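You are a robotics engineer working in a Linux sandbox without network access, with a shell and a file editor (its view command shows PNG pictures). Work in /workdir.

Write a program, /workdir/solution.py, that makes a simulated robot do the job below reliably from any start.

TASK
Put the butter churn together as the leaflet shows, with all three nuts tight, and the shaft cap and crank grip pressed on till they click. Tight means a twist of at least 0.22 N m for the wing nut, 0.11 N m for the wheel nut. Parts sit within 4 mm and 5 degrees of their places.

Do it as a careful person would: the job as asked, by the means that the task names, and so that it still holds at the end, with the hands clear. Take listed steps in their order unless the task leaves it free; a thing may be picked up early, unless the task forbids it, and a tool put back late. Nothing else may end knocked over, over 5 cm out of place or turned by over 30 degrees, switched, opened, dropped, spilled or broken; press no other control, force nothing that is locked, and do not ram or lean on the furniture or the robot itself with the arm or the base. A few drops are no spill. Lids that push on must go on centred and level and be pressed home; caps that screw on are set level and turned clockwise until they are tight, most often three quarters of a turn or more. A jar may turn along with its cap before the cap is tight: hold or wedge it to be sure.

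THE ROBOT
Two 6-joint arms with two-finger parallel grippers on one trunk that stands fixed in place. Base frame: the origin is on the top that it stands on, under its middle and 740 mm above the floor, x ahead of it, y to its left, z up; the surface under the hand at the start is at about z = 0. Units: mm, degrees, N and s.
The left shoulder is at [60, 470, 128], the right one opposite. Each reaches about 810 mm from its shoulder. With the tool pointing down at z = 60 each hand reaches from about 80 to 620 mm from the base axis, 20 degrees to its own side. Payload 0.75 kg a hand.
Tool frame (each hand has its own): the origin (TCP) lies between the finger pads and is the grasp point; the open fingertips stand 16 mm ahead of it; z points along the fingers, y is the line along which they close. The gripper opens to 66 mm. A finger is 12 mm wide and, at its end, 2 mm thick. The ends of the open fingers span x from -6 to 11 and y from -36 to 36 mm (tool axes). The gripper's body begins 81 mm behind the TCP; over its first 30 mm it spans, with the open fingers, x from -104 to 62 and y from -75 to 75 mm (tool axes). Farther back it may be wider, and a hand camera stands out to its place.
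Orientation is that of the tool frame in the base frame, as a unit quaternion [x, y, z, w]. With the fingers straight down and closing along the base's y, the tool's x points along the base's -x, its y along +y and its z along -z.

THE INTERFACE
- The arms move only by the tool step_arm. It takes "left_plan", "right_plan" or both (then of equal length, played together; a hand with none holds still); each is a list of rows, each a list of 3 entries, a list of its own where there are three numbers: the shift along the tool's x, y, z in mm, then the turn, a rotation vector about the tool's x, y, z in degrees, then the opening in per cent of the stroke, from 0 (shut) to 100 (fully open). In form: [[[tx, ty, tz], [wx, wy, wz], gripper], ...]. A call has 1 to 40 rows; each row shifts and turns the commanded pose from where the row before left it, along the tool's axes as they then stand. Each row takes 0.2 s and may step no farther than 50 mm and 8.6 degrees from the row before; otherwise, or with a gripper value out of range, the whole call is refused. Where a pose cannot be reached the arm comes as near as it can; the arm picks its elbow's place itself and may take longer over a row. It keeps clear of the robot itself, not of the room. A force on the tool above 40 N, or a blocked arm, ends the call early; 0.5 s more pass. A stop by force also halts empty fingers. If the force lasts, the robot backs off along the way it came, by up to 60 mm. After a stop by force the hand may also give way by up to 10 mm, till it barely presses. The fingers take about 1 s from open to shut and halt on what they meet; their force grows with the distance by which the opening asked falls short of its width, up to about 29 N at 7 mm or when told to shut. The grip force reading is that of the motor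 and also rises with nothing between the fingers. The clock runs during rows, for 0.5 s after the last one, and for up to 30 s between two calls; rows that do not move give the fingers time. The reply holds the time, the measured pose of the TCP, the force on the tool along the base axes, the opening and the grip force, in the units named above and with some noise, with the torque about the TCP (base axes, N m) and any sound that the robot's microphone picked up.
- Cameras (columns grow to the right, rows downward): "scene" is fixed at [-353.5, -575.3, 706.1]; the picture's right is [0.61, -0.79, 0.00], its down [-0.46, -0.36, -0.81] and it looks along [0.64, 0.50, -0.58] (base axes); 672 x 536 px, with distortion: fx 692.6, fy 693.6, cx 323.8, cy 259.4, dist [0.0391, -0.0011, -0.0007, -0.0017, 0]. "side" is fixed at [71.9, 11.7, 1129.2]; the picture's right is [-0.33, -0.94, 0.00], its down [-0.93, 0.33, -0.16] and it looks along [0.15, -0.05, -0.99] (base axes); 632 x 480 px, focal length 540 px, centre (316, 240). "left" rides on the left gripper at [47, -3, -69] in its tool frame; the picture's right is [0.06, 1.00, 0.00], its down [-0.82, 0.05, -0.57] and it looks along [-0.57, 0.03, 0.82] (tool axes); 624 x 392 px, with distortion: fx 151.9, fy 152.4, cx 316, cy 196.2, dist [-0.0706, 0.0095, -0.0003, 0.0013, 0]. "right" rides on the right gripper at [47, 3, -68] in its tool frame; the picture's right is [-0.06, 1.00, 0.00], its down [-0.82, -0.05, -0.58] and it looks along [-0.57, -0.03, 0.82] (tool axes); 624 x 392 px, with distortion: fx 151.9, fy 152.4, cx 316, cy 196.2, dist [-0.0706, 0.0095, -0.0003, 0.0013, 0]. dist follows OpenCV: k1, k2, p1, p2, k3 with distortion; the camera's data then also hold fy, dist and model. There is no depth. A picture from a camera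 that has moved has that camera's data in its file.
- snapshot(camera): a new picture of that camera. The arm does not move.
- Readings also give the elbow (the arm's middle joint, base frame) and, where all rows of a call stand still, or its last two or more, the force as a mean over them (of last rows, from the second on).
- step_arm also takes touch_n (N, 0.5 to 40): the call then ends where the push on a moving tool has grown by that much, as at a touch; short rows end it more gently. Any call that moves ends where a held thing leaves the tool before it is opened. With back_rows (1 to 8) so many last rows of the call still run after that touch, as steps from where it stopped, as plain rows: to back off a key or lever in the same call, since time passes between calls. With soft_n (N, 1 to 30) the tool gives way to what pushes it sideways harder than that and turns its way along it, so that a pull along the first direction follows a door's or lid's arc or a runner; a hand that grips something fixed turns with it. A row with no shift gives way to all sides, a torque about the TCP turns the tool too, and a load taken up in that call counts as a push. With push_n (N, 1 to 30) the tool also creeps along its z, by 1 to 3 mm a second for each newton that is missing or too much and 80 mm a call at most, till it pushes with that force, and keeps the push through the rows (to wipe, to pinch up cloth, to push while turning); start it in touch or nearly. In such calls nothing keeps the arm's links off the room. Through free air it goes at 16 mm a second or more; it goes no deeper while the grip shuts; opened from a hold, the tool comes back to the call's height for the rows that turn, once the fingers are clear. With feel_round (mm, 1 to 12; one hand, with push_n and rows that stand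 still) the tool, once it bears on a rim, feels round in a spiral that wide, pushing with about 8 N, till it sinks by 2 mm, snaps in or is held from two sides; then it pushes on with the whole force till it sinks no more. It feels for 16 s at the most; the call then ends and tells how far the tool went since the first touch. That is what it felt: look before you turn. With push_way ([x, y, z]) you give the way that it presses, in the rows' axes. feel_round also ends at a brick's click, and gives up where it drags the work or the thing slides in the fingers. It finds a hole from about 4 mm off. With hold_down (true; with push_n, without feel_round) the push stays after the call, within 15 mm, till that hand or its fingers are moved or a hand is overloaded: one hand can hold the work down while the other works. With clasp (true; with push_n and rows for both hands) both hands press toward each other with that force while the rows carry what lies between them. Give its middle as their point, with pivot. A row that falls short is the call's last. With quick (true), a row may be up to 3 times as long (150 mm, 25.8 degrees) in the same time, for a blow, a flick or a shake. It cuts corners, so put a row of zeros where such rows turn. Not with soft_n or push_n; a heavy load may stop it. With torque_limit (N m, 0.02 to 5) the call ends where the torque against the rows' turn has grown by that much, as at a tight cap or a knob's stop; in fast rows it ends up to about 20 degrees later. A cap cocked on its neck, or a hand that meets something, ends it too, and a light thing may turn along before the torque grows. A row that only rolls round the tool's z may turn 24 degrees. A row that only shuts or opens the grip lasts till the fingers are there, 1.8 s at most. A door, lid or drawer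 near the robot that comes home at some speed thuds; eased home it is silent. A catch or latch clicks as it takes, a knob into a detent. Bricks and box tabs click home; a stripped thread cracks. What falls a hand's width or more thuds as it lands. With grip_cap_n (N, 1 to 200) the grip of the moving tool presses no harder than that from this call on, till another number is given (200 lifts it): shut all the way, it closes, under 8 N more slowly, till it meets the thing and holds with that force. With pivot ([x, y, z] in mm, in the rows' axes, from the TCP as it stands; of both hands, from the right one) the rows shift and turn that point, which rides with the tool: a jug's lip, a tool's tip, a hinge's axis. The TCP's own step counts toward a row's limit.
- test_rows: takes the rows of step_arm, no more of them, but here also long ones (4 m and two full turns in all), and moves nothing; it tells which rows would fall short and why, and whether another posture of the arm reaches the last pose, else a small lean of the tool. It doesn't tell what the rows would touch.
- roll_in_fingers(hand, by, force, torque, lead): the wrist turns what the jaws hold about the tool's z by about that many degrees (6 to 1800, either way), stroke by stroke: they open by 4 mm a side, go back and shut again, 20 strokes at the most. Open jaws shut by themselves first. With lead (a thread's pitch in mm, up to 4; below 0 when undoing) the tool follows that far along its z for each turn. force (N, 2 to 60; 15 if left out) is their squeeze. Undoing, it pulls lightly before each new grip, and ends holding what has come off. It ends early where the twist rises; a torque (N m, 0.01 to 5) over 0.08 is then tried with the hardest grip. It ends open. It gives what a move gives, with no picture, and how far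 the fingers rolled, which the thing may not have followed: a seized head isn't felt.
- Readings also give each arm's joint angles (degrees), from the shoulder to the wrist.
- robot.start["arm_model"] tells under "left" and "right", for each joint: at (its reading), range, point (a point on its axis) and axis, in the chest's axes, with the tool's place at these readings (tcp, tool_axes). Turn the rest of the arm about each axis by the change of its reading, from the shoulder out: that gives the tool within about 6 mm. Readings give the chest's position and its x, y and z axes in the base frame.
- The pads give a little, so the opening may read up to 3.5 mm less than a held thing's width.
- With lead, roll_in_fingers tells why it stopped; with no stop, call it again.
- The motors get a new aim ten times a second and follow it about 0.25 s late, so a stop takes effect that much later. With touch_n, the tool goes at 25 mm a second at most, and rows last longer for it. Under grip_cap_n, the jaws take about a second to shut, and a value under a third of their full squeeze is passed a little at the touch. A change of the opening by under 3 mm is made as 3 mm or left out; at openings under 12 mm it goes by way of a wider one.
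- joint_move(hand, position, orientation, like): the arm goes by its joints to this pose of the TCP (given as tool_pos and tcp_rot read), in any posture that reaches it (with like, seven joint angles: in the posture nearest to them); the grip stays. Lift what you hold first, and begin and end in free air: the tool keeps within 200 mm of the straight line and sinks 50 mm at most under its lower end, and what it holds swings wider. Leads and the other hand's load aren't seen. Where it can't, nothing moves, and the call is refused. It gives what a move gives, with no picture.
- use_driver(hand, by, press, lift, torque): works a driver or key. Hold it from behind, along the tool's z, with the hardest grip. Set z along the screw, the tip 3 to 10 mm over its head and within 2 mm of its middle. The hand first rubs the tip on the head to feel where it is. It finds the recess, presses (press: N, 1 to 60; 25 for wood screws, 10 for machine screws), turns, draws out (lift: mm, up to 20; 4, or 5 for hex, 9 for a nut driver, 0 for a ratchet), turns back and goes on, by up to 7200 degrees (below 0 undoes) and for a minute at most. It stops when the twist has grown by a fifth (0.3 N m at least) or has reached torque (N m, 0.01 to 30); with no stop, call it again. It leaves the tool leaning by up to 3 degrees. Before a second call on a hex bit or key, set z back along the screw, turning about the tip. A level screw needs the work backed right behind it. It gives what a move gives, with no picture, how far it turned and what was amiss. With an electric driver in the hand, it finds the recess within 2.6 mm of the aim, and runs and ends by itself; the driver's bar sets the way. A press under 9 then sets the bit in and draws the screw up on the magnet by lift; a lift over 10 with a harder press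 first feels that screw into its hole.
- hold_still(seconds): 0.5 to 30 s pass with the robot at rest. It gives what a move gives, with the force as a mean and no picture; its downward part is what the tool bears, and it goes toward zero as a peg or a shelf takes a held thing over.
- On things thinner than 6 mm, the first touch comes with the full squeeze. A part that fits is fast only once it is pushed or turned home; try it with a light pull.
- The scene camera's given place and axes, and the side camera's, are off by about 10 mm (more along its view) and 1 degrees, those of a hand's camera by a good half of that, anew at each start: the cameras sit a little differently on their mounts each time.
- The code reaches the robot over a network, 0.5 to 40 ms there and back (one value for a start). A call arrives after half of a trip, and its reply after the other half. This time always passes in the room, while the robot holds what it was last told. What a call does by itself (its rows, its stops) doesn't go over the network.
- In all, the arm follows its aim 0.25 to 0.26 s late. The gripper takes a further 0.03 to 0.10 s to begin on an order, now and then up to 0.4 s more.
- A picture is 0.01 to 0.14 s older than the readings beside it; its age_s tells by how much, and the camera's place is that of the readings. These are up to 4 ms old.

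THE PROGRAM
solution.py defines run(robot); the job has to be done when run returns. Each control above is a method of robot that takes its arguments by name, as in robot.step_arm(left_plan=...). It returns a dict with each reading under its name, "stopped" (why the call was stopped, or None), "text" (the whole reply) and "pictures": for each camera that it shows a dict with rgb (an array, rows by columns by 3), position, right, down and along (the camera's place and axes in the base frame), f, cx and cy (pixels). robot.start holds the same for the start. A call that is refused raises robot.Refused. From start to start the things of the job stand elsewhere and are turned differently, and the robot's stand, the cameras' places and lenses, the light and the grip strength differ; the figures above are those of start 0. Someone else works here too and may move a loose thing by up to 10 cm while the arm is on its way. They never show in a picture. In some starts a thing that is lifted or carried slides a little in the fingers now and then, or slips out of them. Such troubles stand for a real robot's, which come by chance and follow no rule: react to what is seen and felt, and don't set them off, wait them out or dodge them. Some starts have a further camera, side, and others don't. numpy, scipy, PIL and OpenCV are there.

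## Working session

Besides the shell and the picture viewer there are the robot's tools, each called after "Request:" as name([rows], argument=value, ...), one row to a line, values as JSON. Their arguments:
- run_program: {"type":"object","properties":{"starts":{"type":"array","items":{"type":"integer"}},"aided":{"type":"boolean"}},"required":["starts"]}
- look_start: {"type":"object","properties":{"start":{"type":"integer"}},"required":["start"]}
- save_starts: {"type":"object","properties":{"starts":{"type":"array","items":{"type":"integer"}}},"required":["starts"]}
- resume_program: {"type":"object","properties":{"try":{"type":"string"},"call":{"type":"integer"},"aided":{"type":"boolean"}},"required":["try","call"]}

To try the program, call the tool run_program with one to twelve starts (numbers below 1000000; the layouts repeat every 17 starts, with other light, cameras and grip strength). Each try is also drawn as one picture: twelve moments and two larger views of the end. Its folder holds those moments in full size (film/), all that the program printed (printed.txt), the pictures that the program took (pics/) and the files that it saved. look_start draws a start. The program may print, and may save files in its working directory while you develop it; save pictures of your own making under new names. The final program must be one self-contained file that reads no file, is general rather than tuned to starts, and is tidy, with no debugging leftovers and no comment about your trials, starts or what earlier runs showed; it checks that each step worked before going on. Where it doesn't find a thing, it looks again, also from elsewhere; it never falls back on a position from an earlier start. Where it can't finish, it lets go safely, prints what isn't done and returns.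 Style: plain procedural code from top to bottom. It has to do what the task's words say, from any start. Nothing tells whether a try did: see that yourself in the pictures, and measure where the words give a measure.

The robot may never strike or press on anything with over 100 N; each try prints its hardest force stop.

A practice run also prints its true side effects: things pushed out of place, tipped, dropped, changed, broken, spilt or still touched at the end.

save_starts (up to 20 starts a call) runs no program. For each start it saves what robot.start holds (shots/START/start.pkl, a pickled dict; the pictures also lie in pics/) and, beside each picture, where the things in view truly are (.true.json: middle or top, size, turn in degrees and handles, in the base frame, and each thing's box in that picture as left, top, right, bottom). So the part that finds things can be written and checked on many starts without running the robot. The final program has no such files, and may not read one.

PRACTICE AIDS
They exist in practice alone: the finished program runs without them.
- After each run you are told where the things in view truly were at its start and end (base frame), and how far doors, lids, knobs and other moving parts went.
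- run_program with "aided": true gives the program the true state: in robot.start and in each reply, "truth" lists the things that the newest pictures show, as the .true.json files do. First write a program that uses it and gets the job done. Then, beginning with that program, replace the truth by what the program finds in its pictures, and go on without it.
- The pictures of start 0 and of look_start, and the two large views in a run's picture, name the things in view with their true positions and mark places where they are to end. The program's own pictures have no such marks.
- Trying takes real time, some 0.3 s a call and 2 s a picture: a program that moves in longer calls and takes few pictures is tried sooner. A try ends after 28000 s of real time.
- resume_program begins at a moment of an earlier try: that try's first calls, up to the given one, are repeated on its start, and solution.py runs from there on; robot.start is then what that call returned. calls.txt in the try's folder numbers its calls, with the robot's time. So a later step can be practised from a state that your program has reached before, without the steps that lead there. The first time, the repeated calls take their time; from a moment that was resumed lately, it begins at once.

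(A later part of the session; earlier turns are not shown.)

```bash
cd /workdir; cat src/h_seat.py src/i_screw.py
```

```text
# ---------------------------------------------------------------- putting a part in its place

# Where each part belongs: the part that it sits on, its place in that one's axes (one for each of its kind), and how
# far above its place it first meets something.
PLACES = {
    "jar": ("base", [(0, 0, 10)], 5.5),
    "shaft": ("jar", [(0, 0, 7)], 24.5),
    "paddle": ("shaft", [(0, 0, 30), (0, 0, 60)], None),
    "seal": ("jar", [(0, 0, 101)], 11),
    "lid": ("base", [(0, 0, 125)], 23),
    "wing nut": ("lid", [(STUD, 0, 14), (-STUD, 0, 14)], 12),
    "cork": ("lid", [(0, CORK_HOLE, 2.5)], 11.5),
    "pinion": ("shaft", [(0, 0, 134)], None),
    "cap": ("shaft", [(0, 0, 151)], None),
    "spacer": ("lid", [(0, AXLE, 14)], 41),
    "wheel": ("lid", [(0, AXLE, 26)], 29),
    "wheel nut": ("lid", [(0, AXLE, 47)], 12),
    "grip": ("wheel", [(CRANK, 0, 13)], 14),
}
SHAFT_LENGTH = 157.5
NUTS = ("wing nut", "wheel nut")
# The steps in degrees by which parts that fit only in certain turns are twisted where they stall.
TWISTS = {"lid": 0.8, "paddle": 3, "pinion": 3.5, "wheel": 2.3}
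# How far beside the place that was seen each further try is aimed, in the part's axes.
NUDGES = 1.2 * np.array([[0, 0, 0], [0, 0, 0], [1, 0, 0], [-1, 0, 0], [0, 1, 0], [0, -1, 0]])


def lid_yaw():
    """The lid's turn on the studs that has its axle on the far side."""
    axes = named("base").axes
    return bearing(axes[:, 0]) + 180 * (axes[0, 1] < 0)


def seat_of(part):
    """Where a part belongs as the churn stands now: its place, the mouth where it starts on, and the turns that fit."""
    host, places, entry = PLACES[part.name]
    host, shaft = named(host), named("shaft")
    p = host.p + host.axes @ places[part.slot]
    mouth = shaft.p + SHAFT_LENGTH * shaft.axes[:, 2] if entry is None or part.name == "lid" else p + entry * UP
    if part.name == "lid":
        yaws = [lid_yaw(), lid_yaw() + 180]
    elif part.name in ("paddle", "pinion"):
        yaws = bearing(shaft.axes[:, 0]) + np.arange(0, 360, 90)
    elif part.name == "wheel":
        pinion = named("pinion")
        line = bearing(p - pinion.p)
        tooth = wrap(bearing(pinion.axes[:, 0]) + 18 - line, 36)
        yaws = line - tooth * 10 / 32 + 11.25 * np.array([8, -8, 6, -6, 4, -4, 2, -2, 0])
    else:
        yaws = range(0, 360, 15)
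    return Record(p=p, mouth=mouth, turns=[rot_z(yaw) for yaw in yaws])


def best_turn(arm, part, grasp, seat, balls):
    """The cost and the axes of the handiest turn in which a grasp can bring the part to its seat, or None."""
    lowest = at_height(seat.p, release_level(part, seat))
    rise = max(seat.mouth[2] + 15 - lowest[2], grasp.rise + 10, {"jar": 150, "shaft": 125, "seal": 80}.get(part.name, 0))
    costs = [strain_of_pose(arm, *holding_pose(grasp, lowest, axes), rise, grasp.opening, balls, 0.5) for axes in seat.turns]
    extra = 100 if part.name == "lid" else 1.5 if part.name == "wheel" else 0
    return min(((cost + extra * n, n, seat.turns[n]) for n, cost in enumerate(costs) if cost is not None), default=None)


def release_level(part, seat):
    """The paddles slide the last of their way down the shaft by themselves."""
    return max(seat.p[2], 94) if part.name == "paddle" else seat.p[2]


def plan_fitting(arm, part, seat):
    """A grasp that suits both ends of the part's way: its cost, the arm and the grasp; or None."""
    pitches = (0,) if part.name in NUTS else PITCHES + (40,) * (part.name == "shaft")
    balls, best = things(but=part), None
    for grasp in ranked_grasps(arm, part, pitches):
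        if best and best[0] < grasp.cost + 2:
            break
        turn = best_turn(arm, part, grasp, seat, balls)
        if turn and (best is None or turn[0] + grasp.cost < best[0]):
            best = turn[0] + grasp.cost, arm, grasp
    return best


def plan_bringing(part, seat):
    """A plan for setting a part down nearer to being fitted: upright and handy if it can be, else at least elsewhere."""
    spots = free_spots(part, [np.array([np.r_[named("base").p, 110]])])
    handy = [spot for spot in spots if norm((spot - world.worker.shoulder)[:2]) < 560]
    away = [spot for spot in sorted(spots, key=lambda spot: norm(spot - world.worker.shoulder)) if norm(spot - part.p) > 50]
    return (plan_shifting(part, handy, lambda rest: upright(rest) and plan_fitting(world.worker, rest, seat))
            or plan_shifting(part, away, upright) or plan_shifting(part, away, can_be_taken)
            or plan_shifting(part, world.dice.permutation(away)) or plan_shifting(part, away, can_be_taken, snug=True))


def fetch(part, seat):
    """Takes the part with the hand that can best put it on; first brings it within reach, or stands it up, if need be."""
    for _ in range(5):
        examine(part)
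        if part.p[2] < 9 and not part.in_holder and not can_be_taken(part) and make_room(part):
            continue
        plans = [plan for arm in world.arms for plan in [upright(part) and plan_fitting(arm, part, seat)] if plan]
        if plans:
            _, arm, grasp = min(plans, key=lambda plan: plan[0])
            take(arm, part, grasp)
            return arm
        plan = plan_bringing(part, seat)
        if not plan:
            part.found = part.p[2] > 9 or part.in_holder  # something else may have been taken for it
            part.looked_at.append(part.p)
            break
        shift_part(part, *plan)
    raise Trouble("the %s cannot be taken" % part.name)


def gauge(view, parts):
    """How far a view shows fitted parts from where they are taken to be."""
    tracks = [track for part in parts for track in edge_tracks([view], part.shape, part.p, part.axes,
                                                               neighbours(part), part.p, np.eye(3))]
    total, stiffness = np.zeros(3), np.array([0.5, 0.5, 8.0])
    for reach in (3, 2, 2) if tracks else ():
        shifted = [(slopes, pixels + motion[:, :, :3] @ total, normals, motion) for slopes, pixels, normals, motion in tracks]
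        misfit, weight, change = edge_misfits(shifted, reach)
        a, step = change[:, :3], np.zeros(3)
        for _ in range(3):
            w = weight / (1 + ((misfit - a @ step) / 0.6) ** 2) / 1.5 ** 2
            step = np.linalg.solve(a.T @ (a * w[:, None]) + np.diag(stiffness), a.T @ (w * misfit) - total * stiffness)
        total += step
    return at_height(total, 0)


def landmarks(part):
    """The fitted parts by which a part is lined up with its mouth."""
    names = {"jar": ["base"], "shaft": ["jar"], "paddle": ["shaft"], "seal": ["jar", "base"], "lid": ["base", "seal"],
             "wing nut": ["lid", "base"], "pinion": ["lid", "shaft"], "cap": ["lid", "pinion", "shaft"],
             "wheel nut": ["lid", "wheel"], "grip": ["lid", "wheel"]}.get(part.name, ["lid"])
    return [named(name) for name in names]


def lower_to(arm, z):
    """Lowers the held part till its foot is at height z; tells whether it got there."""
    carry_along(arm)
    there = sink(arm, arm.p[2] - arm.held.p[2] + z)
    carry_along(arm)
    return there


def ease_down(arm, z, enough):
    """Lowers the held part toward z, and twists it to and fro while it stalls above enough; tells whether it got past."""
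    part = arm.held
    lower_to(arm, z)
    for side in (1, 1, 1, -1, -1, -1, -1, -1, -1, 1, 1, 1) if part.name in TWISTS else ():
        if part.p[2] < enough:
            break
        shift(arm, np.zeros(3), side * TWISTS[part.name] * UP, part.p)
        lower_to(arm, z)
        note('  twist', side, part.p[2] - enough, arm.force)
    return part.p[2] < enough


def feel_for_mouth(arm):
    """Lets the held part feel round for the mouth that it stands on."""
    take_readings(world.robot.step_arm(**{arm.name + "_plan": [[[0, 0, 0], [0, 0, 0], 0]] * 3}, push_n=5, feel_round=3,
                                       push_way=(-arm.axes[2]).tolist()))
    arm.aim, arm.rows, arm.level = arm.q.copy(), np.inf, arm.p[2]
    note('felt', world.reply["stopped"])
    check_hold(arm)
    carry_along(arm)


def beside(arm, part, axes):
    """How far from its mouth a held part is looked at: the jar's bearing and the shaft's collar look alike from above."""
    side = axes @ part.in_hand_axes[1]
    return 25 * (part.name == "shaft") * np.sign(side @ (arm.shoulder - named("base").p)) * side


def slide_of(shaft):
    """How far the held shaft is taken to have slid down in the fingers."""
    return (shaft.pinch - shaft.in_hand) @ shaft.in_hand_axes[:, 2] - GRIPS["shaft"][1]


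def sound(arm, shaft):
    """Touches the jar's floor with the held shaft: seen from its end, a slide and a tilt look much alike. Gives a new view."""
    floor, start = named("jar").p[2] + 4, arm.p
    lower_to(arm, floor - slide_of(shaft) - 5)
    error = shaft.p[2] - floor
    note('sounded', slide_of(shaft), error, arm.force)
    relax(arm)
    move_to(arm, start + error * UP, step=8)
    view = look(arm)
    keep_hold(arm, view, fit_in_hand(view, shaft, (2, 1, 0.5, 1.5, 15, 15), error))
    shaft.sounded = slide_of(shaft)
    return view


def start_on(arm, part, seat, axes, mouth, guides, back=16, tried=0):
    """Lines the held part up over a mouth by sight of some fitted parts, and lowers it till it has entered.

    Gives up at once, and tells so, if the part has slid in the fingers."""
    hover, depth = mouth + 5 * UP, {"shaft": 12, "lid": 9, "seal": 6}.get(part.name, 3)
    entered = max(mouth[2] - depth, seat.p[2] + 1.5 + 1.5 * (part.name == "cap"))
    holes = np.array([(0, 0, 0)] + (PLACES["wing nut"][1] if part.name == "lid" and back < 16 else []))
    for attempt, nudge in enumerate(np.roll(NUDGES, -tried, 0)):
        settle(arm, *holding_pose(part, hover + 0.25 * back * UP + beside(arm, part, axes), axes), 1.5, back=back, tries=2)
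        view = look(arm)
        measure_hold(arm, view)
        if part.name == "shaft" and abs(slide_of(part) - part.sounded) > 4 and abs(part.grasp.pitch) < 20:
            view = sound(arm, part)
        if has_slid(part):
            move_to(arm, arm.p + 15 * UP)
            return False
        if part.name == "jar" and refit(Record(**vars(named("base")), stands_for=named("base")), [view], 1) < 0.2:
            raise Trouble("the base is not where it was")
        off = gauge(view, guides)
        points = part.in_hand + holes @ part.in_hand_axes.T
        settle(arm, *holding_pose(part, hover + off + axes @ nudge, axes), 0.5, points, back)
        note('gauge', off, 'miss', arm.p - holding_pose(part, hover + off + axes @ nudge, axes)[0], seen(part.name))
        if not ease_down(arm, max(mouth[2] - depth - 3, seat.p[2] - 3), entered) and attempt % 2 and part.shape.radius < 25:
            feel_for_mouth(arm)
        note('entered', part.p - mouth, arm.force)
        if part.p[2] < entered and norm((part.p - mouth)[:2]) < 6:
            return True
        relax(arm)
        move_to(arm, arm.p + (0.75 * back + max(mouth[2] - part.p[2], 0)) * UP)
    raise Trouble("the %s does not go on" % part.name)


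def put_on(arm, part, seat, tried=0):
    """Brings the held part down into its place, as far as it will go; the hand keeps hold of it."""
    for slides in range(4):
        turn = best_turn(arm, part, part.grasp, seat, things(but=part))
        if turn is None:
            raise Trouble("the %s cannot be brought to its place" % part.name)
        axes = turn[2]
        if part.name in NUTS:
            axes = rot_z(joints_for(arm, *holding_pose(part, seat.p, axes))[5] + 150) @ axes
        travel(arm, *holding_pose(part, seat.mouth + 20 * UP + beside(arm, part, axes), axes))
        if start_on(arm, part, seat, axes, seat.mouth, landmarks(part), tried=tried):
            break
        if part.shape.radius < 25 and part.name != "shaft" or slides == 3:
            raise Trouble("the %s has slid in the fingers" % part.name)
    if part.name == "lid":
        studs = seat.p + PLACES["lid"][2] * UP
        ease_down(arm, studs[2] + 7, studs[2] + 9)
        if not start_on(arm, part, seat, axes, studs, [named("base")], 8):
            raise Trouble("the lid has slid in the fingers")
    if part.name not in NUTS:
        level = release_level(part, seat)
        ease_down(arm, level - 3, level + 2.5)
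        if part.name == "cap" and world.clicks == part.clicks:
            bear_down(arm, part.p, 16)
        else:
            ease_off(arm, 4)
    note('down', part.p - seat.p, arm.force)


# ---------------------------------------------------------------- screwing and pressing

# For each nut: the thread's pitch, and the twist in N m, beyond the wrist's own friction, at which it is left.
THREADS = {"wing nut": (1.25, 0.45), "wheel nut": (1.0, 0.2)}


def wind(arm, nut, angle, pitch, pace, **options):
    """Takes the hand clockwise round the nut's axis, pace degrees a row, sinking by pitch a turn; gives the angle made."""
    count, roll = int(abs(angle) / pace) + 1, arm.q[5]
    joints = np.array([joints_for(arm, *holding_pose(nut.grasp, sunk(nut, pitch * a / 360), rot_z(-a) @ nut.axes))
                       for a in np.linspace(0, angle, count + 1)])
    joints[:, 5] = np.unwrap(joints[:, 5], period=360)
    stopped = drive(arm, arm.aim + joints[1:] - joints[0], still=1, **options)
    return arm.q[5] - roll, stopped


def sunk(nut, by):
    return at_height(nut.p, max(nut.p[2] - by, nut.floor))


def turn_nut(arm, nut, angle, pace, **options):
    pitch = THREADS[nut.name][0]
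    made, stopped = wind(arm, nut, angle, pitch, pace, **options)
    nut.p, nut.axes = sunk(nut, pitch * made / 360), rot_z(-made) @ nut.axes
    return made, stopped


def holds_nut(arm, nut):
    return nut.grasp.width - 6 < arm.opening < nut.grasp.width + 3


def close_on_nut(arm, nut):
    """Lines the open fingers up with a nut on its thread, by sight, and shuts them on it."""
    for _ in range(3):
        view = look(arm)
        for spread in (2, 7):
            p, axes, support = fit([view], nut.shape, nut.p, nut.axes, [spread, spread, 0.2, 0, 0, nut.shape.period / 2])
            if is_seen(nut, support - 0.08):
                break
        note('  off', (nut.p - arm.p) @ arm.axes - nut.grasp.in_hand, p - nut.p, rot_vector(axes @ nut.axes.T)[2])
        if is_seen(nut, support):
            past_stop = arm.q[5] - rot_vector(axes @ nut.axes.T)[2] < -160
            nut.p, nut.axes = at_height(p, max(p[2], nut.floor)), rot_z(-nut.shape.period * past_stop) @ axes
        edge_up(arm, *holding_pose(nut.grasp, nut.p, nut.axes))
        set_fingers(arm, 0)
        note('afresh', arm.opening, '%.1f' % arm.q[5], (nut.p - arm.p) @ arm.axes, '%.2f' % support, nut.p, seen(nut.name))
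        if holds_nut(arm, nut):
            return
        set_fingers(arm, 2 * nut.shape.radius + 7)
    leave_nut(arm, nut)
    nut.found = nut.fitted
    raise Trouble("the %s is not on its thread" % nut.name)


def grip_afresh(arm, nut):
    relax(arm)
    set_fingers(arm, 2 * nut.shape.radius + 7)
    arm.rows = np.inf
    reset_aim(arm)
    back = (arm.q[5] + 150) // nut.shape.period * nut.shape.period
    wind(arm, nut, -back, 0, 7)
    nut.axes = rot_z(back) @ nut.axes
    close_on_nut(arm, nut)


def twist(arm):
    return world.reply[arm.name + "_moment"][2]


def screw(arm, nut, most):
    """Turns a nut on by so many degrees at most, in small steps once it drags; tells whether it has become tight."""
    tight = THREADS[nut.name][1]
    total, idle, dragging = 0, [0.14], 0
    while total < most - 10:
        if arm.q[5] > (160 if dragging else 110) or not holds_nut(arm, nut):
            grip_afresh(arm, nut)
        if dragging:
            total += max(turn_nut(arm, nut, 4, 4)[0], 1)
            dragging = 15 if twist(arm) > np.median(idle) + 0.1 else dragging - 1
            note('  ', twist(arm), arm.opening)
            if twist(arm) > np.median(idle) + tight and holds_nut(arm, nut):
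                return True
            continue
        pace = 7 if nut.p[2] > nut.floor + 2 else 4.8
        made, stopped = turn_nut(arm, nut, min(150 - arm.q[5], most - total), pace, torque_limit=0.5 * tight)
        total += max(made, 10)
        note('stroke %.0f' % total, bool(stopped), twist(arm))
        if stopped or twist(arm) > np.median(idle) + 0.1:
            dragging = 15
        else:
            idle.append(twist(arm))
    return False


def catch_thread(arm, nut, seat):
    """Sets the held nut on its thread and gives it a first turn, till a light pull shows that it has caught."""
    for tried in range(len(NUDGES)):
        put_on(arm, nut, seat, tried)
        nut.p, nut.axes, nut.floor = at_height(nut.p, seat.p[2] + 7), rot_z(bearing(nut.axes[:, 0])), seat.p[2]
        turn_nut(arm, nut, 150 - arm.q[5], 7, torque_limit=0.5 * THREADS[nut.name][1])
        relax(arm)
        z = arm.p[2]
        shift(arm, 9 * UP, still=1)
        note('pull test', arm.p[2] - z, arm.force)
        if arm.p[2] < z + 4:
            return shift(arm, -9 * UP, still=1)
        move_to(arm, arm.p + 15 * UP)
    raise Trouble("the %s does not catch its thread" % nut.name)


def reach_for_nut(nut):
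    """Shuts the fingers of a hand on a nut that is on its thread; gives the arm."""
    choices = [(arm is not world.worker, joints_for(arm, grasp.p, grasp.axes)[5], arm, grasp)
               for arm in world.arms for grasp in ranked_grasps(arm, nut, [0])]
    if not choices:
        raise Trouble("the %s cannot be reached" % nut.name)
    _, _, arm, nut.grasp = min(choices, key=lambda choice: choice[:2])
    make_way(arm)
    set_fingers(arm, 2 * nut.shape.radius + 7)
    travel(arm, nut.grasp.p + 30 * UP, nut.grasp.axes)
    move_to(arm, nut.grasp.p, nut.grasp.axes, 8)
    close_on_nut(arm, nut)
    return arm


def leave_nut(arm, nut):
    relax(arm)
    set_fingers(arm, 2 * nut.shape.radius + 7)
    move_to(arm, arm.p + 40 * UP)


def poise(at, opening, yaws):
    """The handiest arm and pose with the fingertips at a point of the churn; where the hand leans, with their lower edge."""
    balls = things()
    poses = [(arm, at - axes @ [PAD + 4.7 * (pitch > 0), 0, 16], axes, pitch)
             for arm in world.arms for pitch in (0, 10, 20) for yaw in yaws for axes in [facing(yaw, pitch)]]
    costs = [strain_of_pose(arm, p + 14 * UP, axes, 14, opening, balls, -5) for arm, p, axes, _ in poses]
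    costs = [(cost + 2 * pitch + 20 * (arm is not world.worker) + 0.1 * norm(rot_vector(axes @ arm.axes.T)), n)
             for n, (cost, (arm, _, axes, pitch)) in enumerate(zip(costs, poses)) if cost is not None]
    if not costs:
        raise Trouble("the top of the churn cannot be reached")
    arm, p, axes, _ = poses[min(costs)[1]]
    make_way(arm)
    set_fingers(arm, opening)
    travel(arm, p + 22 * UP, axes)
    return arm, p, axes


def press(part, force):
    """Presses down on a part's top with the shut fingertips."""
    top = part.p + part.axes[:, 2] * (part.shape.height - 10) + polar(1.5 * (part.urged > 1), 137 * world.setbacks)
    arm, p, axes = poise(top, 0, range(0, 360, 15))
    settle(arm, p + 7 * UP, axes, 0.8, back=10, tries=4)
    shift(arm, -8 * UP)
    bear_down(arm, top, force)
    relax(arm)
    move_to(arm, p + 25 * UP, axes, 8)


def rock_wheel(wheel):
    """Nudges the crank pin to and fro, so that the wheel's teeth drop in between the pinion's."""
    pin = wheel.p + wheel.axes @ [CRANK, 0, 19]
    out = bearing(pin - wheel.p)
    arm, p, axes = poise(pin, 14, (out, out + 180))
    settle(arm, p + 14 * UP, axes, 1.0, back=10, tries=3)
    shift(arm, p - arm.p)
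    for side in (1, -1, 0):
        move_to(arm, p + polar(13 * side, out + 90), axes, 1.5)
    move_to(arm, p + 25 * UP, axes, 8)
```

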